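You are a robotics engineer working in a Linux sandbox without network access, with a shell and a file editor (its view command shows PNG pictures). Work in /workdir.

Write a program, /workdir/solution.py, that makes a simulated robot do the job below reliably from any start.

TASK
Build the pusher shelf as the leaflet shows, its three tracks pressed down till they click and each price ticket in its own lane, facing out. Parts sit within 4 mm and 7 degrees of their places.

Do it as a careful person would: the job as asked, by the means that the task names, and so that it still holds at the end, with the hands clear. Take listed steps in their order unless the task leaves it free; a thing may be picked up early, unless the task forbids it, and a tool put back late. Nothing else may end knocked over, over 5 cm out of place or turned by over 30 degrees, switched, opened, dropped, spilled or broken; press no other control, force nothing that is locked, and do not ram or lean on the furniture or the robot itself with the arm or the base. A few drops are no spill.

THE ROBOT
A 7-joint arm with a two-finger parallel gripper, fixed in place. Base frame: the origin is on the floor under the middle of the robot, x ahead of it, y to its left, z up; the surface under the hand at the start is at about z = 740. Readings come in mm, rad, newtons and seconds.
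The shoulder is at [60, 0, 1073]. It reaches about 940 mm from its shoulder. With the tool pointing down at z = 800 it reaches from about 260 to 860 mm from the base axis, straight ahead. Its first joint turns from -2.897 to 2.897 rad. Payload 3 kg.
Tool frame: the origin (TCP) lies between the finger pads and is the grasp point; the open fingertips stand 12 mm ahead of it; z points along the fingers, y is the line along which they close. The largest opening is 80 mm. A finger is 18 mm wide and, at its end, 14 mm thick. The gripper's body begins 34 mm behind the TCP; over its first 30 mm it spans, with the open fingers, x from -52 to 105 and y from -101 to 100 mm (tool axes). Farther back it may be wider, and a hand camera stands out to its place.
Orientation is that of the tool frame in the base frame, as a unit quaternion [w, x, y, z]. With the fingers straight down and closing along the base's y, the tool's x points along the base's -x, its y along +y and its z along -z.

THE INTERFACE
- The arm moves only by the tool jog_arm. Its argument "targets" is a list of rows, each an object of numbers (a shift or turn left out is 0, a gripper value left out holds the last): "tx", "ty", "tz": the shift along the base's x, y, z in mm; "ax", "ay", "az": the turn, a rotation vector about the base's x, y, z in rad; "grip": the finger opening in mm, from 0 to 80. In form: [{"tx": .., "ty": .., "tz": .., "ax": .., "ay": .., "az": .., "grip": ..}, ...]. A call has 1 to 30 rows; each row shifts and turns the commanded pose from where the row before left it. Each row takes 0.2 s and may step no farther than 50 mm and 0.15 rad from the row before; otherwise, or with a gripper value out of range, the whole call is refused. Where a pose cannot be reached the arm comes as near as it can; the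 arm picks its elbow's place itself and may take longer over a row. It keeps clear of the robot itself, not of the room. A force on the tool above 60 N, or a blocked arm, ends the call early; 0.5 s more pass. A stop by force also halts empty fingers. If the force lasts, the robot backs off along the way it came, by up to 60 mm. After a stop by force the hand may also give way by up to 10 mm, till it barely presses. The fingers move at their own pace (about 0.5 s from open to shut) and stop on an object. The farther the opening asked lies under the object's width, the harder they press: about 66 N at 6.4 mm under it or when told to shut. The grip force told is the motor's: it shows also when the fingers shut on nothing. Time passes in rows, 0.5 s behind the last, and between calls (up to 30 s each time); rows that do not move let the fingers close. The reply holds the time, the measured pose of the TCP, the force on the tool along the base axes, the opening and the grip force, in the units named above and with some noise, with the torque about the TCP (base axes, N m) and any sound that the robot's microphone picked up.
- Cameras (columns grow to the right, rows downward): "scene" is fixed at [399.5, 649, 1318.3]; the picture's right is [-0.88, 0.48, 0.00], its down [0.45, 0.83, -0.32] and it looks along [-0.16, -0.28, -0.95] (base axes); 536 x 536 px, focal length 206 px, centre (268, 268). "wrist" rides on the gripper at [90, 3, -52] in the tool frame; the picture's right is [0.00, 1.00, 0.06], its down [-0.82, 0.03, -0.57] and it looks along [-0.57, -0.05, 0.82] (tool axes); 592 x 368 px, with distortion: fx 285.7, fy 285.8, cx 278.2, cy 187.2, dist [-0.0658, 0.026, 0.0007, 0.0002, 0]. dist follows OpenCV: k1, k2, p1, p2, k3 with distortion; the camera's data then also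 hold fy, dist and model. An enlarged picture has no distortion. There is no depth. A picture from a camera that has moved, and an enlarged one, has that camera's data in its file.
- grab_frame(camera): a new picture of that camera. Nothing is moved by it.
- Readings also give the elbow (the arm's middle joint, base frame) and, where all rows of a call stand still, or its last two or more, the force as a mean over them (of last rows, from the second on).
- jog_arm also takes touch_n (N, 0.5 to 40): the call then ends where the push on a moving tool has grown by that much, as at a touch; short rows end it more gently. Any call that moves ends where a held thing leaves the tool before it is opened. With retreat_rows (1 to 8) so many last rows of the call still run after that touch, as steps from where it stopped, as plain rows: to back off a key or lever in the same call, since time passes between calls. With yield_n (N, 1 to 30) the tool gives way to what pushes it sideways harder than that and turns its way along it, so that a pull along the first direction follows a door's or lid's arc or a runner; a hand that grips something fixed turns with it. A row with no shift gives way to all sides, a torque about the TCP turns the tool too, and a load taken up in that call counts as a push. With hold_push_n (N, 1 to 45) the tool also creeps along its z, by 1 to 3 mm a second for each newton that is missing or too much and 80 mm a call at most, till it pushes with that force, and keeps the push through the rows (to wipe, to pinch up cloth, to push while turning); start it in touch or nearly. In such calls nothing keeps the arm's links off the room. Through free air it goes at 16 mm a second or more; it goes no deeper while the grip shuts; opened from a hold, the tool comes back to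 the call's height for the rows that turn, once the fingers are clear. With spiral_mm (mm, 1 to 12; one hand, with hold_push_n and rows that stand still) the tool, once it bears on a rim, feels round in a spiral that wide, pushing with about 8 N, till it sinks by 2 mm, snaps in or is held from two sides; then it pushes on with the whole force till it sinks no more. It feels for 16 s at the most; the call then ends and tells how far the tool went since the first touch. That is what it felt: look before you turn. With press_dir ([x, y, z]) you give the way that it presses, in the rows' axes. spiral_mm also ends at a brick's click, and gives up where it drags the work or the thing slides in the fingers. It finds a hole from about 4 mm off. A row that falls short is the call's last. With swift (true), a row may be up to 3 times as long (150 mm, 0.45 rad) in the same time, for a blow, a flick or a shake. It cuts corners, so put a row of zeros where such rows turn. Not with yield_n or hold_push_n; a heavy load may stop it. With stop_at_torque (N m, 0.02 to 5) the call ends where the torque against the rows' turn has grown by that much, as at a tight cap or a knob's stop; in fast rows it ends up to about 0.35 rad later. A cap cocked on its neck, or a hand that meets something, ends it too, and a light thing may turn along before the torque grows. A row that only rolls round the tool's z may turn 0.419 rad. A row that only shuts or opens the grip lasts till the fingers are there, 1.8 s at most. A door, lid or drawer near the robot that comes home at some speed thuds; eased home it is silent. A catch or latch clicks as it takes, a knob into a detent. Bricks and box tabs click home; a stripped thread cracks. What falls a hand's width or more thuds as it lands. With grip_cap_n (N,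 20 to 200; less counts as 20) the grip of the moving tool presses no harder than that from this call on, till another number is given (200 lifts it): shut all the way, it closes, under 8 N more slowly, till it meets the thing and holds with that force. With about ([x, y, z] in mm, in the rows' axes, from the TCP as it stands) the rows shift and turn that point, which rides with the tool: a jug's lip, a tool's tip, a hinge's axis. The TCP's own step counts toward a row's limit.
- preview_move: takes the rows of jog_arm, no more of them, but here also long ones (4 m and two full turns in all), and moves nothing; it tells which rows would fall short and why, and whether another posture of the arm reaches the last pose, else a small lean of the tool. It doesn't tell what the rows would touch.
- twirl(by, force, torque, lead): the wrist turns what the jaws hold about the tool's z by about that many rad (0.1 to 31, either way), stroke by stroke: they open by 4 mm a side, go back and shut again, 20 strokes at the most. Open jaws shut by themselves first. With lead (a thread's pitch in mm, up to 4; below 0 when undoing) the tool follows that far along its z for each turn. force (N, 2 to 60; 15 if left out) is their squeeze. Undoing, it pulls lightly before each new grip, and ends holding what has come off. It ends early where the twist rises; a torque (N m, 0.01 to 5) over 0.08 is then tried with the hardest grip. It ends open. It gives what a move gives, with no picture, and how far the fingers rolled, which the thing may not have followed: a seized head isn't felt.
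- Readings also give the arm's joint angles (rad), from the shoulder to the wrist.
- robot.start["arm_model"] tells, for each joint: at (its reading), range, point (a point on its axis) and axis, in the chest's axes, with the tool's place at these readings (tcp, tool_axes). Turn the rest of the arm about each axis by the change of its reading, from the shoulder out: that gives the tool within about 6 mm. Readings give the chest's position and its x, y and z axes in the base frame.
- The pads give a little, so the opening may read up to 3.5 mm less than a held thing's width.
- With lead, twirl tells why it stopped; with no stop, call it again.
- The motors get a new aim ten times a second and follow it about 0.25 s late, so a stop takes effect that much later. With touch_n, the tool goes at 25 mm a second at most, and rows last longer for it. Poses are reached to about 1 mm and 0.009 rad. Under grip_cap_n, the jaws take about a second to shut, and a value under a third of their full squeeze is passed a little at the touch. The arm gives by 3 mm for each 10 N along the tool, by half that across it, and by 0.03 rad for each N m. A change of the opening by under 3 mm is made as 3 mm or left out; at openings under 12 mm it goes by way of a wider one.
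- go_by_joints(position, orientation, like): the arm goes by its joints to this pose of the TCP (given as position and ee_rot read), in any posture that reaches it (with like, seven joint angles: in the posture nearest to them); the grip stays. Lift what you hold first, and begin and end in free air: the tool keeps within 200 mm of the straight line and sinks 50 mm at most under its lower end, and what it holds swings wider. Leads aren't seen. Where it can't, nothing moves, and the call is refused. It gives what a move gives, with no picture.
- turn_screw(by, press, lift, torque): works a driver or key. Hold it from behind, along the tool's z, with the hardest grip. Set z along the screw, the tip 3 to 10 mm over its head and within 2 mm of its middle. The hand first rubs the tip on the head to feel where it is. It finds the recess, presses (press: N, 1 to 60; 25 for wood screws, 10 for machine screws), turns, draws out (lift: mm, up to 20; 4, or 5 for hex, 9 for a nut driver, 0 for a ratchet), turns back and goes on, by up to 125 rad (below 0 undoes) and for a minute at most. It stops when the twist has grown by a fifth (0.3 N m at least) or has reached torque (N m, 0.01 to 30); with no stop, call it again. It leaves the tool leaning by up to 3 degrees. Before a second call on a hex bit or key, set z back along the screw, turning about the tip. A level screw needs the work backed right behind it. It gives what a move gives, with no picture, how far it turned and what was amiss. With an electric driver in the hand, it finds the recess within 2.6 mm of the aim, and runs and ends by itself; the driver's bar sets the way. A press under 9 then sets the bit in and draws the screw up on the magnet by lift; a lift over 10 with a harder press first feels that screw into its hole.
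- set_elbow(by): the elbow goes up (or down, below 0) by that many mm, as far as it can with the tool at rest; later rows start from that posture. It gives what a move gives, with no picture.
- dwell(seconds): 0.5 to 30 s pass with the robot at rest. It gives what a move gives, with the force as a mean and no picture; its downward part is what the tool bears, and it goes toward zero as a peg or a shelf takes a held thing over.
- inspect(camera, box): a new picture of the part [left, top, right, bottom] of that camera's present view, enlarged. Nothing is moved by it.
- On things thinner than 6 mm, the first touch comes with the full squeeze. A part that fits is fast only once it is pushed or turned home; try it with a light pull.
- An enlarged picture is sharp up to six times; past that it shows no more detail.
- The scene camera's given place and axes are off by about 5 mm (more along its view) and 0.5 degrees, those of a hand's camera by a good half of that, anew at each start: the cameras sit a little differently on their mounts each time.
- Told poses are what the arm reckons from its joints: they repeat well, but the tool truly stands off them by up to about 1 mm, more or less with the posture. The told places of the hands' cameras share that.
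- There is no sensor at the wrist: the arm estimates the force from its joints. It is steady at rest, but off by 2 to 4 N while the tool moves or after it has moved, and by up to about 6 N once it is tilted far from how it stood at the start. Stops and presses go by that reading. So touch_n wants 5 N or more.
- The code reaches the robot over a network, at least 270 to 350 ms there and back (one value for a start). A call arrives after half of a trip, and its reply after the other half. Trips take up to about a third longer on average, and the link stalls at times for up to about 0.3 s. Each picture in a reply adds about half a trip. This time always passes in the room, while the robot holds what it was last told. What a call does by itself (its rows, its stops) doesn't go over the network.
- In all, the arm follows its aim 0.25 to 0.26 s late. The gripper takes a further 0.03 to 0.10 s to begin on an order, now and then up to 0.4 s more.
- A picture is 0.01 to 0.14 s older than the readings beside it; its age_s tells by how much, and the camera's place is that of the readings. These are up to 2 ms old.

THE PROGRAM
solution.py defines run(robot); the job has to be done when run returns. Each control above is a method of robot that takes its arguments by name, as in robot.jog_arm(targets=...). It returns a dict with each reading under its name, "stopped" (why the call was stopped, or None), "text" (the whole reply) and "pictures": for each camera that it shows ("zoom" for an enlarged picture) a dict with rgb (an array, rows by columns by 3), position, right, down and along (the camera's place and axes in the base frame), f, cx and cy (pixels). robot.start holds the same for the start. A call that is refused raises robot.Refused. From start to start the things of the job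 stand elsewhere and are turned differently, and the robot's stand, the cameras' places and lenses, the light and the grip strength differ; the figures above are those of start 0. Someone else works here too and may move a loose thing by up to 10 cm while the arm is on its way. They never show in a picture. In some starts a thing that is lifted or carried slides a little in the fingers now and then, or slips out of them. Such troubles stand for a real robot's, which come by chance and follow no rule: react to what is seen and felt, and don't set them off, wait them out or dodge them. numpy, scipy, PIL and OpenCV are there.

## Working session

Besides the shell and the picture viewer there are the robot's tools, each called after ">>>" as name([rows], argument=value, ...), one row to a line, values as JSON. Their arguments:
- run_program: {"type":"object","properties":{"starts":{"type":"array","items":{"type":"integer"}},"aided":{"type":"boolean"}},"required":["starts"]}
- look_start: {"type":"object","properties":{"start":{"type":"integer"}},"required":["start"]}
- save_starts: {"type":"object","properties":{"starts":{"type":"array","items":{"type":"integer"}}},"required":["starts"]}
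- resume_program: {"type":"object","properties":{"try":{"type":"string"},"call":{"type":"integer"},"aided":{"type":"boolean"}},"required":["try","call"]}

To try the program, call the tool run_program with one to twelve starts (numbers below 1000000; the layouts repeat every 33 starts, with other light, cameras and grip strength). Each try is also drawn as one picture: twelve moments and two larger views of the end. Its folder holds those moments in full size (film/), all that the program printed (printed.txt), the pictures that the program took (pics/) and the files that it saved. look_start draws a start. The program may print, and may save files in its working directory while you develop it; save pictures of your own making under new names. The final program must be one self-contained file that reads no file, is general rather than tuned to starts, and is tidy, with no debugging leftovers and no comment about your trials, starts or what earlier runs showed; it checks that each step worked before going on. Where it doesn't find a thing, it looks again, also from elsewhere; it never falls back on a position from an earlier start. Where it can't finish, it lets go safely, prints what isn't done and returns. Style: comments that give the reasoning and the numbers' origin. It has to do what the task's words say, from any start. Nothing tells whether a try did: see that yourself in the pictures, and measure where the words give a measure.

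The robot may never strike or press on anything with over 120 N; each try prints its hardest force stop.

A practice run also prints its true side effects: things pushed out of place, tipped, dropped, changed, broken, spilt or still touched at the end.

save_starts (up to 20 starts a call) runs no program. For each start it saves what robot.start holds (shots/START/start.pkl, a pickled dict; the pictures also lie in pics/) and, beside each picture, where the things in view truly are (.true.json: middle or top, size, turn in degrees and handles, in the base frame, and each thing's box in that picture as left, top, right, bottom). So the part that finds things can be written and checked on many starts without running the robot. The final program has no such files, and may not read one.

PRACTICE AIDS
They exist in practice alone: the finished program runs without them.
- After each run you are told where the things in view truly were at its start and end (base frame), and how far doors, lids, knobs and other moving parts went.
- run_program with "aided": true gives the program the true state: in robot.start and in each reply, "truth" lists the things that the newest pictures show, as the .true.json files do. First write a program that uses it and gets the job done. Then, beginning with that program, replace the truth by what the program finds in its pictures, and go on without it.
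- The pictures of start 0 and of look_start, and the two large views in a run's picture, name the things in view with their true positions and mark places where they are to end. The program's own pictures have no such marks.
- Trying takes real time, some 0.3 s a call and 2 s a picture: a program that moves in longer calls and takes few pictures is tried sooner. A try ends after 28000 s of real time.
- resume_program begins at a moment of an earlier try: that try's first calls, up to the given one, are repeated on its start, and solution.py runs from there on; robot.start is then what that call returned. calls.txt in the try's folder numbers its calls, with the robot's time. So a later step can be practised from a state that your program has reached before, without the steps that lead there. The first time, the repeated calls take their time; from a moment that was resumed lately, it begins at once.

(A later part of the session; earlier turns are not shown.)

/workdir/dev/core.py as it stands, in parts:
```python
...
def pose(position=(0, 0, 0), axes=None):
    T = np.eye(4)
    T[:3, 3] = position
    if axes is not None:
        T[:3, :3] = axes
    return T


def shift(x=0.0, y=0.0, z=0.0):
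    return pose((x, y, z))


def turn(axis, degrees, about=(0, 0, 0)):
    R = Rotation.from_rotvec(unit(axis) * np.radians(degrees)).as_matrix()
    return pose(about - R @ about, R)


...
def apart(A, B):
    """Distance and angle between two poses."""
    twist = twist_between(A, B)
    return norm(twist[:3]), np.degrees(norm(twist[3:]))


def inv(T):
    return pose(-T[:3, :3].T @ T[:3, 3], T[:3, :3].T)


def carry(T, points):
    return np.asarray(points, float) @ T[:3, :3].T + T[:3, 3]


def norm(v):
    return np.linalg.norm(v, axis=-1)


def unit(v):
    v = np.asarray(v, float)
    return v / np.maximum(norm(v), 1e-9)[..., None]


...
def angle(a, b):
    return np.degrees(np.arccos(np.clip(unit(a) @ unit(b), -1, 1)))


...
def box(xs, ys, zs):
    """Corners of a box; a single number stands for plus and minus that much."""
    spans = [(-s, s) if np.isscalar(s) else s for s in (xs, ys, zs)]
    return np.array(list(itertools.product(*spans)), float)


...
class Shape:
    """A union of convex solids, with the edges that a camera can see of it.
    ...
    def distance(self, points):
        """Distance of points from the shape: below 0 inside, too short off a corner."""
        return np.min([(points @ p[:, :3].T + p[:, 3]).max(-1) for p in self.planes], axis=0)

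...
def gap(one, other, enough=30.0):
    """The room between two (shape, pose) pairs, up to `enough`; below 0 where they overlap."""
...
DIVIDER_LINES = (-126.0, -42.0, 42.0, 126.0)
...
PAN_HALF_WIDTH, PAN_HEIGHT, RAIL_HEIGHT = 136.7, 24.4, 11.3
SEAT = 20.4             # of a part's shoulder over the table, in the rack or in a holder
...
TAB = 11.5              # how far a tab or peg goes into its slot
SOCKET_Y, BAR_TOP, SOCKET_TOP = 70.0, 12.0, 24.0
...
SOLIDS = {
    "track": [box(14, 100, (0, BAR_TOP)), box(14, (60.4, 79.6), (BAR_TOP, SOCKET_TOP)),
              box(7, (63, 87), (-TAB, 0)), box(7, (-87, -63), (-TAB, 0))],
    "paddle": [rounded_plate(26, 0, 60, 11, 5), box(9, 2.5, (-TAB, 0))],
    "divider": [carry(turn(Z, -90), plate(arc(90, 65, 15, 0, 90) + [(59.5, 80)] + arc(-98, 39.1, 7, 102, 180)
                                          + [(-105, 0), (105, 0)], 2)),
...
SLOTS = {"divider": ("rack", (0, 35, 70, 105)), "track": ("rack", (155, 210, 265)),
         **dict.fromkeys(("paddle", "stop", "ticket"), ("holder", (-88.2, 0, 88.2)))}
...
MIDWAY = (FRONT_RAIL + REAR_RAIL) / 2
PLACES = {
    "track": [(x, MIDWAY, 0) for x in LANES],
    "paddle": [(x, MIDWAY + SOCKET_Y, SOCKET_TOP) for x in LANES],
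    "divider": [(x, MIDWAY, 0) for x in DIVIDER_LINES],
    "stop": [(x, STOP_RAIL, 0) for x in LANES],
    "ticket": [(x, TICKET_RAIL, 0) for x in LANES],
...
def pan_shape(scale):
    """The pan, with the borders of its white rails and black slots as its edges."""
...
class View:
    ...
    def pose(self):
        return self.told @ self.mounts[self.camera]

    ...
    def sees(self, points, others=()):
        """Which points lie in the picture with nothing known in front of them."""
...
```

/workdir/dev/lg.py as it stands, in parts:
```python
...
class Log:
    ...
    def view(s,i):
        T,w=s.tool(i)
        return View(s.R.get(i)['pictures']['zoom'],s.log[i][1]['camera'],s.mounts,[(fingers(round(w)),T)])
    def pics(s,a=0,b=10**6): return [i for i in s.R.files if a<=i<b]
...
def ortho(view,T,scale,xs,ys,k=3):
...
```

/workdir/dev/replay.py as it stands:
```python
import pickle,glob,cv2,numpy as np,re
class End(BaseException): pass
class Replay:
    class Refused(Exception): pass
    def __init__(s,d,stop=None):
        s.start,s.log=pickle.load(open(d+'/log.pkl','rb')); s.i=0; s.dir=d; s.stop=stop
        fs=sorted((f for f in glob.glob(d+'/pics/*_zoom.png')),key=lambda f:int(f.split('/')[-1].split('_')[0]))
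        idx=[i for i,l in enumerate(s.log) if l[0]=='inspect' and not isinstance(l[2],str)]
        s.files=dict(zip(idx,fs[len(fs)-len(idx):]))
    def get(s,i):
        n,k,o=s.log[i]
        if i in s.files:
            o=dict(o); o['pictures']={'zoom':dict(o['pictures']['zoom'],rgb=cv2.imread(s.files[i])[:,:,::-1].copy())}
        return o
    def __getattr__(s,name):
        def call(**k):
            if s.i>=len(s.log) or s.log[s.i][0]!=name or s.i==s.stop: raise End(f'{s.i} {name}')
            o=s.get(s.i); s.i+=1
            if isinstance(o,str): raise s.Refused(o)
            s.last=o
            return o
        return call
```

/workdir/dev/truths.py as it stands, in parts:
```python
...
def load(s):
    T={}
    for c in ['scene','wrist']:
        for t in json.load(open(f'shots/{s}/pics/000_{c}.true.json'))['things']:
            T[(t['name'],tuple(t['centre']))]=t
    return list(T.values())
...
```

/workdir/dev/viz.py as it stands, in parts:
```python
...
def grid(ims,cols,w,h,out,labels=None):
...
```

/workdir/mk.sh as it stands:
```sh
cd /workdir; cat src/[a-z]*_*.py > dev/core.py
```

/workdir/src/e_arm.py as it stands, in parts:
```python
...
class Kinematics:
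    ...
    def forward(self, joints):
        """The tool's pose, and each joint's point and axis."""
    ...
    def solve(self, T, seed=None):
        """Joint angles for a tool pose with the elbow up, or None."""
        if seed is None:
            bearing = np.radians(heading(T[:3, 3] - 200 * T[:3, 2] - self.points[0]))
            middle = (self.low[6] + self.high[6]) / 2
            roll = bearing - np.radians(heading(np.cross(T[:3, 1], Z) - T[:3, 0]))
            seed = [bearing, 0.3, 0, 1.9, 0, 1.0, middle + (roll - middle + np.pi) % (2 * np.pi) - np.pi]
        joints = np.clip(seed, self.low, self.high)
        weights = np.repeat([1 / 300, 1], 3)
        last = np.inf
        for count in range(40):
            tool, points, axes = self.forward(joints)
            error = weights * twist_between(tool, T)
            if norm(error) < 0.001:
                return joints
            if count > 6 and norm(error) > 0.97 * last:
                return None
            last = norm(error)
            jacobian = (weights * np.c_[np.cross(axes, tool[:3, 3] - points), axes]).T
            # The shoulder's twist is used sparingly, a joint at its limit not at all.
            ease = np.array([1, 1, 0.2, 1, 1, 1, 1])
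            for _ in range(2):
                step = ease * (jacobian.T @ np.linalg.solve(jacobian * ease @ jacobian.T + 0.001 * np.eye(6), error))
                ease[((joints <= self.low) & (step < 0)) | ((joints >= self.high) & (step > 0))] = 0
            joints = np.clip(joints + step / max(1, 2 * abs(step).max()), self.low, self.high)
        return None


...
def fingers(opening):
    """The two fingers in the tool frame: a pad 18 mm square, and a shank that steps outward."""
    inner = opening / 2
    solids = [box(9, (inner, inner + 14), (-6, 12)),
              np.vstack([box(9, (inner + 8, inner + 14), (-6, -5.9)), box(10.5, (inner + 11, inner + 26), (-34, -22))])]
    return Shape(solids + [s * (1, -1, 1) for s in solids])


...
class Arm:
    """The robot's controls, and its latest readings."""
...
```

```bash
cd /workdir && python - <<'E'
import sys; sys.path.insert(0,'dev')
from lg import *
L=Log('runs/010_start3'); j=[j for j,N in enumerate(L.notes) if 'i4' in N][0]; N=L.notes[j]
for i in range(N['i2']-1,L.notes[j+1]['i0']):
    n,k,o=L.log[i]
    if n=='inspect' or isinstance(o,str): continue
    t=k.get('targets',[{}])
    print(i,n[:3],len(t),[round(sum(r.get(a,0) for r in t),1) for a in ('tx','ty','tz')],t[0].get('grip',''),k.get('touch_n',''),o['time'],o['position'],o['ft_force'],o['gripper_width'],(o['stopped'] or '')[:18],o.get('heard',''))
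print(o.keys(),o['pictures'].keys(),L.start['arm_model']['range'])
import glob
for d in glob.glob('runs/010*'):
    R=Replay(d)
    for i,(n,k,o) in enumerate(R.log):
        if isinstance(o,str): print(d,i,np.array(k['like']),R.log[i-1][2]['joint angles'])
        elif 'limit' in (o.get('stopped') or ''): print(d,i,n,o['stopped'][:80],o['position'],o['gripper_width'])
E
```

```text
41 jog 4 [-0.0, 0.2, -30.9]   96.8 [673.1, 281.9, 810.8] [1.0, 0.9, -1.4] 28.7  
44 jog 1 [0.5, 0.3, -4.1]   99.1 [674.0, 281.8, 806.5] [0.8, -0.5, -0.6] 28.7  
45 jog 12 [-0.4, 0.4, -17.6]  10 102.4 [674.4, 281.7, 791.7] [0.4, -1.0, 5.0] 28.7  
46 jog 1 [0, 0, 0] 35.183786488958745  104.6 [674.3, 281.8, 791.7] [1.7, 0.5, -0.8] 35.5  
47 jog 5 [0.0, 0.0, 90.0]   106.4 [673.9, 281.2, 878.5] [0.7, 0.5, -0.2] 35.5  
49 jog 5 [0.0, 0.0, 128.8]   108.9 [674.0, 281.2, 1008.1] [1.3, 0.6, -1.3] 35.5  
50 go_ 1 [0, 0, 0]   116.3 [601.3, 269.8, 1006.9] [1.6, -0.1, -0.1] 35.5  
51 jog 1 [0, 0, 0] 0.0  117.6 [601.3, 269.9, 1007.1] [1.2, -0.3, 0.3] 0.0  
52 jog 7 [0.0, -0.2, -196.7]   119.9 [600.9, 270.0, 810.6] [0.7, 0.2, -0.6] 0.0  
53 jog 23 [0.4, -0.3, -33.2]  6 122.9 [601.3, 270.1, 797.9] [0.9, -0.1, 0.1] 0.0 stopped in row 11: 
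54 jog 14 [0.0, -0.4, -20.5]  12 124.8 [601.5, 270.2, 797.9] [0.4, -0.3, -0.3] 0.0 stopped in row 5:  
55 jog 14 [-0.2, -0.5, -20.5]  20 127.1 [601.3, 270.0, 796.7] [-0.2, 0.3, -1.2] 0.0 stopped in row 7:  snap
56 jog 2 [0.0, -0.3, 58.7]   128.3 [600.9, 269.8, 855.0] [1.2, 0.3, -1.6] 0.0  
dict_keys(['stopped', 'text', 'time', 'position', 'ee_rot', 'ft_force', 'wrist_torque', 'gripper_width', 'finger_force', 'joint angles', 'elbow', "joints allow a turn about the tool's z of", 'chest position', 'chest axes', 'truth', 'pictures']) dict_keys([]) [[-2.86234, 2.86234], [-1.72788, 1.72788], [-2.86234, 2.86234], [0.10472, 3.03687], [-2.86234, 2.86234], [-0.57596, 3.12414], [-3.64774, 2.07694]]
runs/010_start16 20 [0.43 0.27 0.07 1.96 0.75 0.89 1.35] [0.977, 0.908, 0.068, 1.082, -0.094, 0.553, -3.227]
runs/010_start26 102 jog_arm stopped in row 1: the force on the tool passed its limit at 72 N (the readings a [463.9, 307.5, 807.7] 29.4
runs/010_start0 265 jog_arm stopped in row 1: the force on the tool passed its limit at 74 N (the readings a [486.7, 328.7, 870.3] 4.2
```

```bash
cd /workdir && cat > src/f_plan.py <<'E'


# ----------------------------------------------------------------------------
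# What is known to be on the table
# ----------------------------------------------------------------------------

class Part:
    def __init__(self, kind, shape, T):
        self.kind, self.shape, self.pose = kind, shape, T
        self.colour = ""        # of a ticket
        self.place = None       # the number of its place on the pan, once it has been seen to sit there
        self.clicked = False
        self.tried = []         # the legs of its way so far

    @property
    def body(self):
        return self.shape, self.pose

    @property
    def centre(self):
        return carry(self.pose, self.shape.centre)

    def __str__(self):
        return f"{self.colour} {self.kind}".strip()


class Bench:
    def __init__(self, pan, scale):
        self.pan, self.scale = pan, scale
        self.table = pan[2, 3] - scale * PAN_HEIGHT
        self.pan_shape = pan_shape(scale)
        self.shapes = {kind: Shape(solids, scale) for kind, solids in SOLIDS.items()}
        self.parts = []
        self.fixtures = {"leaflet": [], "rack": [], "holder": []}
        self.homes = {kind: [] for kind in PLACES}     # how parts sat in the slots that they came in

    def of_kind(self, kind):
        return [part for part in self.parts if part.kind == kind]

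    def on(self, T, x, y, z):
        """A frame within the pan or a fixture, given in the kit's measures."""
        return T @ pose(self.scale * np.array([x, y, z]))

    def place(self, kind, number):
        return self.on(self.pan, *PLACES[kind][number])

    def slots(self, kind):
        fixture, places = SLOTS[kind]
        return [self.on(T, x, 0, SEAT) for _, T in self.fixtures[fixture] for x in places]

    def move_pan(self, T):
        for part in self.parts:
            if part.place is not None:
                part.pose = T @ inv(self.pan) @ part.pose
        self.pan = T

    def bodies(self, but=None):
        return [(self.pan_shape, self.pan), *itertools.chain(*self.fixtures.values()),
                *(part.body for part in self.parts if part is not but)]

    def room(self, body, but=None, enough=30.0):
        """How far a body is from the table and from all that stands on it."""
        enough = min(enough, carry(body[1], body[0].corners)[:, 2].min() - self.table)
        for other in self.bodies(but):
            if enough > -4:
                enough = gap(body, other, enough)
        return enough

    def free_spots(self, but, count):
        """The roomiest points on the table. Between the things that stand on it, it cannot end."""
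        corners = np.vstack([carry(T, shape.corners) for shape, T in self.bodies(but)])
        sides = ConvexHull(corners[corners[:, 2] < self.table + 5, :2]).equations
        steps = np.arange(-500, 501, 20)
        points = np.array(list(itertools.product(steps + self.pan[0, 3], steps + self.pan[1, 3], [self.table])))
        room = np.min([-(points[:, :2] @ sides[:, :2].T + sides[:, 2]).max(1) + 15,
                       *(shape.distance(carry(inv(T), points + 2 * Z)) for shape, T in self.bodies(but))], 0)
        for _, T in self.fixtures["leaflet"]:
            x, y, _ = carry(inv(T), points).T
            room[(abs(x) < 270) & (y > 0)] = 0      # its prop is there
        spots = []
        while len(spots) < count and room.max() > 30:
            spots.append(points[room.argmax()])
            room[norm(points - spots[-1]) < 70] = 0
        return spots


# ----------------------------------------------------------------------------
# Grasps, and planning how a part gets to its place
# ----------------------------------------------------------------------------

PAD = 3.0       # the middle of the pads lies so far ahead of the TCP


class Grasp:
    """A tool pose in a part's frame, the width held there, how far the pads reach over the part, and its cost."""

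    def __init__(self, T, width, depth, cost=0.0):
        self.pose, self.width, self.depth, self.cost = T, width, depth, cost

    @property
    def opening(self):
        """4 mm of play each side; under 12 mm the jaws would go by way of a wider opening."""
        return min(max(self.width + 8, 14), 80)


def grasps_for(kind, scale):
    """All ways to hold a part.

    The tool may lean about the line along which it closes without tilting the
    part. That extends its reach, and turns a part that lies on its side upright:
    it leans 45 degrees one way to take it, and 45 the other way to set it down.
    """
    grasps = []

    def add(on_face, pointing, closing, width, depth, cost, leans=(12, 24, 36, 45, 54)):
        """Come in through a face of the part, till the pads' foremost corner is `depth` past it."""
        for lean, side in itertools.product([0, *leans, *np.negative(leans)], (1, -1)):
            corner = 9 * (abs(np.cos(np.radians(lean))) + abs(np.sin(np.radians(lean))))
            pad = scale * np.array(on_face, float) + (depth - corner) * pointing
            y, z = side * closing, turn(closing, lean)[:3, :3] @ pointing
            grasps.append(Grasp(pose(pad - PAD * z, np.column_stack([np.cross(y, z), y, z])), scale * width, depth, cost))

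    top = SOLIDS[kind][0][:, 2].max()
    if kind == "track":
        for y in (0, 20, -20, 40, -40, -60, -85):
            # Between the rails the fingertips can reach below the bar, over a rail they can't.
            add((0, y, top), -Z, X, 28, scale * top + 4, abs(y) / 50)
            add((0, y, top), -Z, X, 28, scale * top - 2, abs(y) / 50 + 1)
        add((0, SOCKET_Y, SOCKET_TOP), -Z, X, 28, 19, 1.5)
        # Only the socket and the pegs can be held along the track, as it takes to roll it over.
        for x in (0, 6, -6):
            add((x, SOCKET_Y, SOCKET_TOP), -Z, Y, 19.2, scale * (SOCKET_TOP - BAR_TOP) - 1.5, 2 + abs(x) / 20,
                (10, 20, 30, 38, 45, 52, 60, 75, 90))
        for side in (1, -1):
            add((0, 75 * side, -TAB), Z, Y, 24, scale * TAB - 1.5, 2)
            add((0, 30 * side, 0), Z, X, 28, scale * top, 1)
            for y in (0, 42, -45):
                add((14 * side, y, top / 2), -side * X, Z, top, 19, abs(y) / 50)
                add((14 * side, y, top / 2), -side * X, Z, top, 13, abs(y) / 50 + 1)
            add((14 * side, -75, (top - TAB) / 2), -side * X, Z, top + TAB, 21, 2)
            add((14 * side, 73, (SOCKET_TOP - TAB) / 2), -side * X, Z, SOCKET_TOP + TAB, 21, 2)
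    elif kind == "divider":
        # Its top falls by 0.21 to the rear, so its weight acts 10 mm ahead of its middle.
        for y in (-10, -35, 15, -60, 40, -85, 85):
            add((0, y, min(top, top - 0.21 * (y + 60))), -Z, X, 4, 21, abs(y + 10) / 30)
        add((0, 30, 0), Z, X, 4, 19, 2)
        # Lying flat it can only be taken from edge to edge, where it is low enough for the jaws.
        for y, side, depth in itertools.product((15, 45), (1, -1), (4 * scale - 1, 11)):
            height = top - 0.21 * (y + 55)
            add((2 * side, y, height / 2), -side * X, unit(Z + 0.1 * Y), height, depth, 3 - depth / 8)
    else:
        width, thickness, _ = np.ptp(SOLIDS[kind][0], axis=0)
        # Held by its narrow sides, under the rounded corners, a plate faces the hand's camera.
        add((0, 0, top), -Z, X, width, {"paddle": 28, "stop": 25, "ticket": 20}[kind], 0)
        add((0, 0, top), -Z, Y, thickness, 16, 3)
        add((0, 0, 0), Z, X, width, 18, 2)
        for side in (1, -1):
            for depth in scale * thickness + np.array([-1, -3, 6]):
                if depth > 3:
                    add((0, side * thickness / 2, 0.55 * top), -side * Y, X, width, depth, 2.5 - depth / 8)
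            for x in (0, 12, -12):
                add((x, side * thickness / 2, (top - TAB) / 2), -side * Y, Z, top + TAB, scale * thickness - 1, 3, (12, 24))
            add((side * width / 2, 0, top / 2), -side * X, Y, thickness, 18, 3)
            add((side * width / 2, 0, (top - TAB) / 2), -side * X, Z, top + TAB, 32, 3)
    return [grasp for grasp in grasps if grasp.width < 76]


# A pose in which a part can be put down: its cost, and whether it goes into a slot there.
Station = collections.namedtuple("Station", "pose cost slotted")
# One move of a part: the grasp, the tool's pose and opening to take it, and where it goes.
Leg = collections.namedtuple("Leg", "grasp tool opening station")


def laid(shape, T, point):
    """The pose with T's axes that has the shape's centre over the point, and its lowest corner level with it."""
    x, y, _ = carry(T, shape.centre)
    return pose(point - np.array([x, y, carry(T, shape.corners)[:, 2].min()])) @ T


def levelled(tool, share):
    """The tool pose with that share of the tilt of its closing line taken out, and the angle of that."""
    degrees = share * (90 - angle(tool[:3, 1], Z))
    return turn(np.cross(Z, tool[:3, 1]), degrees, carry(tool, PAD * Z)) @ tool, abs(degrees)


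def way_out(tool):
    """As near straight up as a part between the open jaws allows."""
    return unit(Z - tool[2, 1] * tool[:3, 1])


class Planner:
    LEG_COST = 6.0      # as much as leaning the tool by 52 degrees at both ends
    MOST_TILT = 63.0    # beyond this the wrist is too near the table

    def __init__(self, arm, bench):
        self.arm, self.bench = arm, bench
        self.grasps = {kind: grasps_for(kind, bench.scale) for kind in PLACES}

    def arm_room(self, joints, but=None):
        """How far the wrist and forearm, taken as balls of 55 mm, are from everything."""
        tool, points, axes = self.arm.kinematics.forward(joints)
        elbow, wrist = points[3], points[5]
        balls = np.array([carry(tool, -207 * Z), wrist + 60 * axes[5], wrist - 60 * axes[5], *np.linspace(wrist, elbow, 6)])
        rooms = [shape.distance(carry(inv(T), balls)).min() for shape, T in self.bench.bodies(but)]
        return min(*rooms, balls[:, 2].min() - self.bench.table) - 55

    def strain(self, part, T, tool, opening):
        """What it costs to have the hand round the part at pose T; infinite where it can't be.

        Nothing on the table overhangs, so where the hand has room it can also
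        come straight down and go straight up.
        """
        kinematics = self.arm.kinematics
        finger_room = self.bench.room((fingers(round(opening)), tool), part, 5)
        if finger_room < 0.3 or gap((self.arm.hand, tool), (part.shape, T), 3) < 2:
            return np.inf
        hand_room = self.bench.room((self.arm.hand, tool), part, 12)
        joints = kinematics.solve(tool) if hand_room > 2.5 else None
        if joints is None or self.arm_room(joints, part) < 8 or kinematics.solve(shift(z=70) @ tool, joints) is None:
            return np.inf
        slack = min((joints - kinematics.low).min(), (kinematics.high - joints).min())
        return (5 - finger_room) / 4 + (12 - hand_room) / 4 + 8 * max(0, 0.25 - slack)

    def stands(self):
        """Poses of a divider on its tall end, leaning on a fitted part.

        Only there are its faces and its edges both upright, so only there can
        the grasp change from the one to the other.
        """
        bench, lean = self.bench, 8     # steep enough not to slide, slanted enough not to topple
        props = [(bench.on(part.pose, aside, 0, BAR_TOP - SOCKET_TOP) @ turn(Z, yaw), 5, 72)
                 for part in bench.of_kind("paddle") if part.place is not None for yaw in (0, 180) for aside in (0, 7, -7)]
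        props += [(bench.on(part.pose, 0, -75, 0) @ turn(Z, yaw), 2, 80)
                  for part in bench.of_kind("divider") if part.place is not None for yaw in (90, -90)]
        for (T, half, height), facing in itertools.product(props, (90, -90)):
            foot = bench.on(T, 0, -half - 3 - height * np.tan(np.radians(lean)), 0.3)
            if abs(carry(inv(bench.pan), foot[:3, 3])[0]) < bench.scale * DIVIDER_LINES[-1]:
                yield bench.on(foot @ turn(X, -lean) @ turn(Z, facing) @ turn(X, 90), 0, 105, -33)

    def rests(self, part):
        """Stations at which a part can be put down, to take it anew."""
        bench, shape, kind = self.bench, part.shape, part.kind
        lies = {"track": [turn(Y, 90), turn(Y, -90), turn(Y, 0), turn(X, 4) @ turn(Y, 180)],
                "divider": [turn(Y, 90), turn(Y, -90)]}.get(kind, [turn(X, 90), turn(X, -90)])
        supports = [(pose(spot) @ turn(Z, yaw), 1) for spot in bench.free_spots(part, 5) for yaw in range(0, 360, 30)]
        for _, rack in bench.fixtures["rack"]:
            if kind in ("track", "divider"):
                # They lie on both rails, on the flats between the slots.
                supports += [(bench.on(rack, x, 0, SEAT) @ turn(Z, yaw), 0.5) for x in (182, 238) for yaw in (0, 180)]
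            else:
                supports += [(bench.on(rack, x, 0, 8.5) @ turn(Z, yaw), 2) for x in (60, 230) for yaw in range(0, 360, 45)]
        if kind == "track":
            supports += [(bench.on(bench.pan, x, MIDWAY, 0) @ turn(Z, yaw), 0)
                         for x in (-107, -61, -23, 23, 61, 107) for yaw in (0, 180)]
        stations = [Station(laid(shape, T @ lie, T[:3, 3]), cost, False) for T, cost in supports for lie in lies]
        stations += [Station(T @ turn(Z, yaw), 0.5, True) for T in bench.homes[kind] for yaw in (0, 180)]
        if kind == "divider":
            stations += [Station(T, 3, False) for T in self.stands()]
        return stations

    def is_free(self, part, station):
        """Whether the part has room there; on a flat top it needs some to spare."""
        flat = not station.slotted and abs(station.pose[2, 1]) < 0.5 or part.shape.radius < 80 and not station.slotted
        return self.bench.room((part.shape.bare if station.slotted else part.shape, shift(z=7) @ station.pose),
                               part, 6) > (5 if flat else -0.5)

    def next_leg(self, part, goals):
        """The first leg of the part's cheapest way to one of the goals, or None.

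        A table holds what it costs to have the hand at each station with each
        grasp. It starts from hopeful guesses, and only the entries on the way
        that looks cheapest are worked out, until that way stands.
        """
        grasps = self.grasps[part.kind]
        # The first rows are the part where it is. If it leans, the jaws may also come
        # in more level and wider open, and right it as they shut.
        shares = (0, 0.5, 1)
        stations = [Station(part.pose, 0, False)] * len(shares) + goals + self.rests(part)
        first_goal, first_rest = len(shares), len(shares) + len(goals)
        tools = np.array([station.pose for station in stations])[:, None] @ [grasp.pose for grasp in grasps]
        askew = np.zeros(tools.shape[:2])
        for (row, share), column in itertools.product(enumerate(shares), range(len(grasps))):
            tools[row, column], askew[row, column] = levelled(tools[row, column], share)
        openings = [grasp.opening for grasp in grasps] + 30 * np.tan(np.radians(np.minimum(askew, 80)))
        tilts = np.degrees(np.arccos(np.clip(-tools[..., 2, 2], -1, 1)))
        lowest = (tools[..., 2, :3] @ self.arm.hand.corners.T).min(-1) + tools[..., 2, 3]
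        costs = (tilts / 30) ** 2 + 3 * (askew > 1) + askew / 8
        costs[(tilts > self.MOST_TILT) | (askew > 52) | (openings > 80) | (lowest < self.bench.table + 2)] = np.inf
        grasp_costs = self.LEG_COST + np.array([grasp.cost for grasp in grasps])
        station_costs = np.array([station.cost for station in stations], float)
        # What has been tried before and led here is less likely to work than it seemed.
        for leg in part.tried:
            costs[:first_goal] += 3 * (norm(tools[:first_goal, :, :3, 3] - leg.tool[:3, 3]) < 6) * (
                abs(tools[:first_goal, :, :3, 1] @ leg.tool[:3, 1]) > 0.9) * (tools[:first_goal, :, :3, 2] @ leg.tool[:3, 2] > 0.99)
            station_costs[first_rest:] += [2 * (max(apart(leg.station.pose, rest.pose)) < 10) for rest in stations[first_rest:]]
        checked = np.zeros(costs.shape, bool)
        while True:
            way = cheapest_way(costs, grasp_costs, station_costs, first_goal, first_rest)
            if not way:
                return None
            unchecked = [entry for entry in way if not checked[entry]]
            if not unchecked:
                self.way = [(r, stations[r], grasps[c], tools[r, c], costs[r, c]) for r, c in way]  # DEBUG
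                return Leg(grasps[way[0][1]], tools[way[0]], openings[way[0]], stations[way[1][0]])
            for row, column in sorted(unchecked):
                if row >= first_goal and not checked[row].any() and not self.is_free(part, stations[row]):
                    costs[row] = np.inf
                    break
                checked[row, column] = True
                costs[row, column] += self.strain(part, stations[row].pose, tools[row, column], openings[row, column])
                if costs[row, column] == np.inf:
                    break


def cheapest_way(costs, grasp_costs, station_costs, first_goal, first_rest):
    """The (station, grasp) entries at which a part is taken and put down in turn, in four legs at most."""
    to_go = np.full(len(costs), np.inf)
    to_go[first_goal:first_rest] = station_costs[first_goal:first_rest]
    steps = []
    for _ in range(4):
        putting = costs + to_go[:, None]
        taking = costs + putting.min(0) + grasp_costs
        to_go[first_rest:] = taking[first_rest:].min(1) + station_costs[first_rest:]
        steps.append((taking, putting))
    row, way = taking[:first_goal].min(1).argmin(), []
    while taking[row].min() < np.inf and not first_goal <= row < first_rest:
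        taking, putting = steps.pop()
        column = taking[row].argmin()
        way += [(row, column), (putting[:, column].argmin(), column)]
        row = way[-1][0]
    return way
E
python - <<'E'
p='/workdir/src/e_arm.py'; s=open(p).read()
s=s.replace('''            seed = [bearing, 0.3, 0, 1.9, 0, 1.0, middle + (roll - middle + np.pi) % (2 * np.pi) - np.pi]
''','''            roll = (roll - middle + np.pi) % (2 * np.pi) - np.pi
            joints = self.solve(T, [bearing, 0.3, 0, 1.9, 0, 1.0, middle + roll])
            if joints is not None or abs(roll) < 2.4:
                return joints
            # Near the gap in the last joint's range, its other end may do.
            seed = [bearing, 0.3, 0, 1.9, 0, 1.0, middle - roll]
''')
open(p,'w').write(s)
E
cat >> dev/lg.py <<'E'
class FakeRobot:
    def __init__(s,n): s.start=pickle.load(open(f'runs/008_start{n}/log.pkl','rb'))[0]
def bench_of(s):
    D=pickle.load(open(f'dev/raw{s}.pkl','rb')); B=Bench(D['pan'],D['scale']); P,F=pickle.load(open(f'dev/bench{s}.pkl','rb'))
    B.parts=[Part(k,B.shapes[k],T) for k,T in P]; B.fixtures={k:[(Shape(SOLIDS[k],sc),T) for sc,T in v] for k,v in F.items()}
    return B
def wayd(pl): return ' '.join('%s%.0f:%.0f>%.0f(%.0f)'%('~' if 0<a[0]<3 else '',a[2].width,angle(a[3][:3,2],-Z),angle(b[3][:3,2],-Z),a[4]+b[4]) for a,b in zip(pl.way[::2],pl.way[1::2]))
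E
cat > dev/t_plan.py <<'E'
from lg import *
import time
rng=np.random.default_rng(0)
for s in map(int,sys.argv[1:]):
    B=bench_of(s); arm=Arm(FakeRobot(s)); pl=Planner(arm,B); out=[f'== {s} r={norm((B.pan[:3,3]-arm.shoulder)[:2]):.0f} spots {len(B.free_spots(None,5))}']
    for kind in PLACES:
        free=list(range(len(PLACES[kind])))[::-1 if kind in('track','divider') else 1]
        for p in sorted(B.of_kind(kind),key=lambda p:(round(p.pose[2,2],1),norm(p.centre-B.pan[:3,3]))):
            goals=[Station(B.place(kind,free[0]),0,True)]
            if kind=='ticket' and rng.random()<.5: p.pose=p.pose@turn(Z,180)
            if min(apart(p.pose,T)[0] for T in B.slots(kind))<5: B.homes[kind].append(p.pose)
            t=time.time(); leg=pl.next_leg(p,goals); t=time.time()-t
            if not leg or len(pl.way)>2 or t>2: out.append(f'{kind} {wayd(pl) if leg else "NONE"} {t:.0f}s')
            if kind!='track':
                R=[r for r in pl.rests(p) if not r.slotted and r.cost<3]; rng.shuffle(I:=np.arange(len(R))); r=next(R[i] for i in I if pl.is_free(p,R[i])); p.pose=r.pose
                t=time.time(); leg=pl.next_leg(p,goals); t=time.time()-t
                if not leg or kind=='divider' or t>4: out.append(f'F{kind[0]} {wayd(pl) if leg else "NONE"} {t:.0f}s')
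                else: out.append(f'F{kind[0]}{len(pl.way)//2}')
            p.place=free.pop(0); p.pose=goals[0].pose
    print(' | '.join(out),flush=True)
E
sh mk.sh; export OMP_NUM_THREADS=1; timeout 550 python dev/t_plan.py 2 3 7 > /tmp/o1 2>&1 & timeout 550 python dev/t_plan.py 12 15 16 > /tmp/o2 2>&1; wait; cat /tmp/o1 /tmp/o2
```

```text
== 2 r=584 spots 5 | track 34:22>24(2) 18:38>52(8) 3s | track 18:10>10(0) 3s | track 18:10>10(1) 4s | Fp NONE 0s | Fp NONE 1s | Fp NONE 1s | Fd NONE 0s | Fd 62:0>0(2) 56:45>37(4) 4:54>36(5) 1s | Fd 62:0>0(2) 62:24>58(5) 4:54>36(6) 1s | Fd ~62:24>58(5) 4:54>36(5) 0s | Fs NONE 1s | Fs NONE 1s | Fs NONE 1s | ticket NONE 1s | Ft NONE 0s | Ft NONE 0s | Ft NONE 1s
== 3 r=564 spots 5 | track 12:9>12(0) 20:52>38(5) 1s | Fp NONE 1s | Fp NONE 2s | Fp NONE 0s | Fd NONE 0s | Fd 67:0>0(0) 60:45>37(4) 4:54>36(6) 1s | Fd 60:45>37(4) 4:54>36(6) 0s | Fd 67:0>0(0) 67:36>46(4) 4:54>36(5) 4:0>0(0) 1s | Fs NONE 2s | Fs NONE 1s | Fs NONE 1s | Ft NONE 0s | Ft NONE 0s | Ft NONE 1s
== 7 r=509 spots 5 | track 12:21>12(1) 19:52>38(5) 2s | Fp NONE 0s | Fp NONE 3s | Fp1 | Fd 64:24>58(5) 4:54>36(5) 0s | Fd 58:45>37(4) 4:54>36(7) 0s | Fd NONE 0s | Fd 64:24>58(4) 4:54>36(7) 0s | Fs NONE 0s | Fs NONE 1s | Fs NONE 0s | Ft NONE 1s | Ft NONE 0s | Ft NONE 0s
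== 12 r=636 spots 5 | track 18:0>0(0) 3s | track 26:23>24(1) 3s | Fp NONE 1s | Fp NONE 3s | Fp NONE 0s | Fd NONE 0s | Fd 55:12>12(3) 61:36>46(5) 4:54>36(5) 4:0>0(0) 2s | Fd 55:12>12(3) 61:36>46(5) 4:54>36(5) 4:0>0(0) 1s | Fd 61:24>58(5) 4:54>36(5) 4:0>0(0) 1s | Fs NONE 1s | Fs NONE 1s | Fs NONE 1s | Ft NONE 0s | Ft NONE 0s | Ft NONE 0s
== 15 r=458 spots 5 | track 20:2>0(0) 20:38>52(5) 30:0>0(0) 2s | track 13:2>0(0) 20:30>60(5) 30:0>0(0) 2s | Fp NONE 1s | Fp2 | Fp2 | Fd NONE 0s | Fd ~69:36>46(4) 4:46>45(7) 0s | Fd 63:45>37(4) 4:54>36(6) 1s | Fd 69:24>58(5) 4:54>36(7) 0s | Fs3 | Fs3 | Fs3 | Ft NONE 1s | Ft NONE 2s | Ft NONE 2s
== 16 r=508 spots 5 | track 21:32>30(3) 3s | Fp NONE 0s | Fp 56:12>12(3) 56:12>12(2) 56:36>54(8) 56:0>0(0) 4s | Fp4 | Fd 63:45>37(4) 4:46>45(5) 0s | Fd NONE 0s | Fd ~70:24>58(8) 4:46>45(5) 4:0>0(0) 1s | Fd 70:12>12(1) 70:24>58(4) 4:54>36(6) 1s | Fs2 | Fs2 | Fs3 | ticket NONE 3s | Ft2 | Ft3 | Ft3
```

```bash
cd /workdir && cat >> dev/lg.py <<'E'
import collections
def why(pl):
    C=collections.Counter(); orig=Planner.strain
    def strain(part,T,tool,opening):
        r=orig(pl,part,T,tool,opening); K=pl.arm.kinematics; B=pl.bench
        w='start' if T is part.pose else 'flat' if abs(T[2,2])<.5 and (part.kind!='divider' or abs(T[2,1])<.5) else 'stand' if abs(T[2,2])<.5 else 'pan' if norm(T[:3,3]-B.pan[:3,3])<175 else 'slot'
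        if r<np.inf: y='ok'
        elif B.room((fingers(round(opening)),tool),part,5)<.3: y='fing'
        elif gap((pl.arm.hand,tool),(part.shape,T),3)<2: y='self'
        elif B.room((pl.arm.hand,tool),part,12)<2.5: y='hand'
        elif K.solve(tool) is None: y='ik'
        elif pl.arm_room(K.solve(tool),part)<8: y='arm'
        else: y='lift'
        C[w+'-'+y]+=1; return r
    pl.strain=strain; return C
E
cat > /tmp/t.py <<'E'
import sys; sys.path.insert(0,'dev')
from lg import *
for s in (2,12,16):
    B=bench_of(s); arm=Arm(FakeRobot(s)); pl=Planner(arm,B); C=why(pl); print(arm.lens[:3,3],arm.hand.solids[3].min(0),arm.hand.solids[3].max(0),arm.hand.solids[3][:,[0,2]].sum(1).max())
    p=B.of_kind('paddle')[0]; B.homes['paddle']=[q.pose for q in B.of_kind('paddle')]; spot=B.free_spots(None,5); print([carry(inv(B.pan),x)[:2].round() for x in spot])
    for yaw in range(0,360,90):
        p.pose=laid(p.shape,B.pan@turn(Z,yaw)@turn(X,90),spot[0]); C.clear()
        leg=pl.next_leg(p,[Station(B.place('paddle',0),0,True)]); print(yaw,wayd(pl) if leg else None,dict(C))
E
python /tmp/t.py
```

```text
[ 93.51   4.8  -52.71] [ 81.71 -11.51 -86.69] [123.86  21.11 -46.02] 62.652643882716006
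[array([ 78., 172.]), array([-172.,   78.]), array([279., 178.]), array([-410.,   47.]), array([394.,  72.])]
0 None {'start-fing': 144, 'start-hand': 39, 'start-ok': 45, 'pan-hand': 10, 'pan-ok': 1, 'flat-fing': 658, 'flat-hand': 268, 'flat-ok': 76, 'flat-ik': 13}
90 None {'start-fing': 60, 'start-hand': 48, 'start-ok': 60, 'pan-hand': 10, 'pan-ok': 1, 'flat-fing': 276, 'flat-ok': 16, 'flat-hand': 133, 'flat-ik': 2}
180 None {'start-fing': 147, 'start-hand': 48, 'start-ok': 33, 'pan-hand': 10, 'pan-ok': 1, 'flat-fing': 695, 'flat-hand': 284, 'flat-ok': 78, 'flat-ik': 8}
270 None {'start-fing': 60, 'start-hand': 48, 'start-ok': 60, 'pan-hand': 10, 'pan-ok': 1, 'flat-fing': 204, 'flat-hand': 93, 'flat-ok': 4, 'flat-ik': 8}
[ 89.   -1.5 -48.1] [ 78.41 -17.58 -81.73] [118.73  13.81 -41.34] 61.73114709256037
[array([ 400., -101.]), array([172.,  67.]), array([  94., -164.]), array([-167.,  112.]), array([293., -89.])]
0 None {'start-fing': 84, 'start-hand': 138, 'start-ok': 6, 'pan-hand': 10, 'pan-ok': 2, 'flat-fing': 546, 'flat-hand': 205, 'flat-ok': 103, 'slot-ok': 3, 'slot-ik': 2, 'flat-ik': 2, 'slot-hand': 2}
90 None {'start-fing': 54, 'start-hand': 147, 'start-ok': 27, 'pan-hand': 10, 'pan-ok': 2, 'flat-fing': 158, 'flat-hand': 52, 'flat-ok': 13, 'flat-ik': 2, 'slot-ok': 3, 'slot-ik': 2, 'slot-hand': 2}
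180 None {'start-fing': 84, 'start-hand': 120, 'start-ok': 24, 'pan-hand': 10, 'pan-ok': 2, 'flat-fing': 578, 'flat-hand': 248, 'flat-ok': 125, 'slot-ok': 3, 'slot-ik': 2, 'flat-ik': 2, 'slot-hand': 2}
270 None {'start-fing': 54, 'start-hand': 147, 'start-ok': 27, 'pan-hand': 10, 'pan-ok': 2, 'flat-fing': 158, 'flat-hand': 52, 'flat-ok': 9, 'flat-ik': 2, 'slot-ok': 3, 'slot-ik': 2, 'slot-hand': 2}
[ 86.4   3.3 -52.2] [ 74.61 -12.91 -86.07] [114.91  18.3  -46.76] 53.706209293153904
[array([-232.,  154.]), array([-314.,  152.]), array([204., 180.]), array([-121.,  191.]), array([-19., 189.])]
0 None {'start-fing': 48, 'start-hand': 42, 'start-ok': 18, 'pan-ik': 7, 'pan-ok': 4, 'flat-hand': 577, 'flat-fing': 514, 'flat-ok': 71, 'flat-ik': 43, 'start-ik': 24, 'slot-ok': 2, 'slot-hand': 4}
90 None {'start-fing': 48, 'start-hand': 84}
180 None {'start-fing': 48, 'start-hand': 48, 'start-ik': 24, 'start-ok': 12, 'pan-ik': 7, 'pan-ok': 4, 'flat-hand': 268, 'flat-fing': 369, 'flat-ok': 43, 'flat-ik': 22, 'slot-ok': 2, 'slot-hand': 4}
270 None {'start-fing': 48, 'start-hand': 84}
```

```bash
cd /workdir && python - <<'E'
p='src/f_plan.py'; s=open(p).read()
a=s.index('\n    def free_spots('); b=s.index('\n\n# ---',a)
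s=s[:a]+s[b:]
a=s.index('        supports = [(pose(spot)'); b=s.index('        stations = [Station(laid(')
s=s[:a]+'''        rack, supports = bench.fixtures["rack"][0][1], []
        if kind in ("track", "divider"):
            # They bridge both rails; pegs stand on the flats between the slots.
            supports += [bench.on(rack, x, 0, SEAT) for x in (182, 238)]
            supports += [bench.on(bench.pan, x, MIDWAY, 0) for x in (-107, -61, -23, 23, 61, 107) if kind == "track"]
            yaws = (0, 180, 25, -25, 155, -155)
        else:
            # Plates lie on a single rail or bar, where the fingers reach past them.
            supports += [bench.on(rack, x, y, SEAT) for x in (50, 150, 250) for y in (-75, 75)]
            supports += [bench.on(track.pose, 0, -40, BAR_TOP) for track in bench.of_kind("track") if kind == "paddle"]
            yaws = range(0, 360, 30)
'''+s[b:]
s=s.replace('''        stations = [Station(laid(shape, T @ lie, T[:3, 3]), cost, False) for T, cost in supports for lie in lies]''',
'''        stations = [Station(laid(shape, T @ turn(Z, yaw) @ lie, T[:3, 3]), 1, False)
                    for T in supports for yaw in yaws for lie in lies if yaw % 180 == 0 or abs(lie[2, 2]) < 0.5]''')
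s=s.replace('''            for depth in scale * thickness + np.array([-1, -3, 6]):
                if depth > 3:
                    add((0, side * thickness / 2, 0.55 * top), -side * Y, X, width, depth, 2.5 - depth / 8)''',
'''            # Over a flat top the hand can lean by 31 degrees to its camera's side, and by 49 to the other.
            for depth, z in itertools.product(scale * thickness + np.array([-1, 8]), (0.5 * top, 0.72 * top)):
                add((0, side * thickness / 2, z), -side * Y, X, width, depth, 2.5 - depth / 8, (12, 23, 29, 41, 45, 48, 55))''')
s=s.replace("MOST_TILT = 63.0","MOST_TILT = 68.0")
open(p,'w').write(s)
p='dev/t_plan.py'; s=open(p).read()
s=s.replace(" spots {len(B.free_spots(None,5))}","").replace("pl=Planner(arm,B);","pl=Planner(arm,B); C=why(pl);").replace("t=time.time(); leg","C.clear(); t=time.time(); leg").replace('"NONE"','"NONE"+str(dict(C)).replace(chr(39),"")')
open(p,'w').write(s)
E
sh mk.sh; export OMP_NUM_THREADS=1; timeout 550 python dev/t_plan.py 2 3 7 > /tmp/o1 2>&1 & timeout 550 python dev/t_plan.py 12 15 16 > /tmp/o2 2>&1; wait; cat /tmp/o1 /tmp/o2
```

```text
== 2 r=584 | track 11:34>36(3) 18:38>52(6) 2s | track 18:10>10(0) 2s | Fp1 | Fp 49:12>12(0) 49:55>35(5) 7s | Fp1 | Fd ~56:12>12(3) 56:45>37(4) 4:54>36(5) 2s | Fd NONE{start-self: 27, start-fing: 48, start-hand: 129} 1s | Fd 62:0>0(2) 62:24>58(5) 4:54>36(5) 1s | Fd 62:24>58(5) 4:54>36(5) 0s | Fs1 | Fs1 | Fs1 | ticket NONE{start-hand: 306, start-ok: 8, pan-fing: 69, pan-ok: 35, slot-hand: 77, pan-hand: 2, pan-ik: 12, slot-ok: 2, flat-fing: 709, flat-hand: 161, flat-ik: 351, flat-ok: 234} 7s | Ft1 | Ft2 | Ft2
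== 3 r=564 | track 12:9>12(0) 20:52>38(5) 1s | Fp1 | Fp2 | Fp2 | Fd 67:24>58(6) 4:66>24(6) 1s | Fd NONE{start-self: 36, start-hand: 132, start-fing: 36} 0s | Fd 67:24>58(7) 4:66>24(6) 1s | Fd 67:0>0(0) 67:36>46(4) 4:66>24(6) 1s | Fs NONE{start-hand: 42, start-ok: 80, pan-fing: 30, pan-hand: 2, pan-ok: 11, slot-hand: 57, pan-ik: 1, slot-ok: 7, flat-fing: 533, flat-hand: 132, flat-ik: 75, flat-ok: 110, flat-arm: 1} 3s | Fs2 | Fs 61:12>12(1) 61:54>36(7) 61:12>12(3) 6s | Ft NONE{start-ik: 36, start-ok: 60, pan-fing: 20, pan-ok: 6, slot-ok: 7, slot-hand: 34, flat-fing: 427, flat-hand: 118, flat-ik: 87, flat-ok: 106, flat-arm: 7} 3s | Ft3 | Ft2
== 7 r=509 | track 12:21>12(1) 19:52>38(5) 2s | Fp 51:12>12(2) 51:29>61(6) 7s | Fp1 | Fp2 | Fd 64:24>58(5) 4:66>24(6) 0s | Fd NONE{start-fing: 90, start-hand: 102, start-self: 24} 0s | Fd 64:36>46(5) 4:66>24(6) 0s | Fd 64:36>46(4) 4:66>24(6) 0s | Fs1 | Fs2 | Fs1 | ticket 8:12>12(0) 57:24>24(4) 3s | Ft2 | Ft2 | Ft1
== 12 r=636 | track 18:0>0(0) 2s | Fp1 | Fp 48:0>0(0) 48:48>42(6) 9s | Fp2 | Fd 55:12>12(4) 61:36>46(6) 4:66>24(6) 2s | Fd NONE{start-self: 30, start-fing: 48, start-hand: 126} 0s | Fd 61:0>0(2) 55:54>44(6) 4:66>24(8) 3s | Fd 61:36>46(5) 4:66>24(8) 0s | Fs1 | Fs2 | Fs2 | Ft1 | Ft 54:0>0(1) 54:29>61(10) 54:0>0(1) 5s | Ft 54:0>0(1) 54:29>61(10) 54:0>0(1) 6s
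== 15 r=458 | track 20:2>0(0) 20:38>52(5) 30:0>0(0) 2s | track 13:12>12(0) 20:60>30(6) 1s | Fp2 | Fp1 | Fp2 | Fd 69:24>58(5) 4:66>24(6) 1s | Fd NONE{start-self: 48, start-hand: 144, start-fing: 24} 1s | Fd 69:24>58(5) 4:66>24(6) 1s | Fd ~69:36>46(4) 4:66>24(6) 0s | Fs2 | Fs2 | Fs3 | Ft2 | Ft3 | Ft2
== 16 r=508 | track 21:32>30(3) 3s | Fp1 | Fp1 | Fp NONE{start-fing: 300} 1s | Fd NONE{start-self: 33, start-fing: 54, start-ik: 129} 1s | Fd NONE{start-self: 30, start-fing: 72, start-hand: 114} 1s | Fd NONE{start-self: 33, start-fing: 54, start-ik: 129} 1s | Fd 70:36>46(4) 4:66>24(6) 0s | Fs1 | Fs 66:24>24(4) 64:41>49(5) 64:24>24(2) 5s | Fs2 | ticket NONE{start-hand: 363, start-ok: 11, pan-fing: 76, pan-ok: 35, slot-hand: 98, pan-hand: 3, pan-ik: 18, slot-ok: 4, flat-fing: 467, flat-hand: 156, flat-ok: 143, flat-ik: 188, flat-arm: 7} 6s | Ft1 | Ft2 | Ft2
```

```bash
cd /workdir && cat > /tmp/t.py <<'E'
import sys; sys.path.insert(0,'dev')
from lg import *
L=Log('runs/010_start3'); ims=[]
for kind in ('paddle','stop','ticket'):
    best=None
    for N in L.notes:
        if N['kind']==kind and 'i4' in N:
            for i in L.pics(N['i4']):
                v=L.view(i); c=N['pick'][:3,3]
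                if v.camera=='wrist' and v.sees(carry(N['pick'],box(22,6,0))).all() and L.tool(i)[1]>10 and L.log[i-1][0]=='go_by_joints':
                    r=v.f/norm(v.eye-c)
                    if not best or r>best[0]: best=(r,v,N['pick'])
    ims.append(ortho(best[1],best[2]@shift(z=-4),L.scale,(-45,45),(-30,30),5))
grid(ims,3,450,300,'/tmp/a.png')
E
python /tmp/t.py
```

```text
Traceback (most recent call last):
  File "/tmp/t.py", line 13, in <module>
    ims.append(ortho(best[1],best[2]@shift(z=-4),L.scale,(-45,45),(-30,30),5))
                     ~~~~^^^
TypeError: 'NoneType' object is not subscriptable
```

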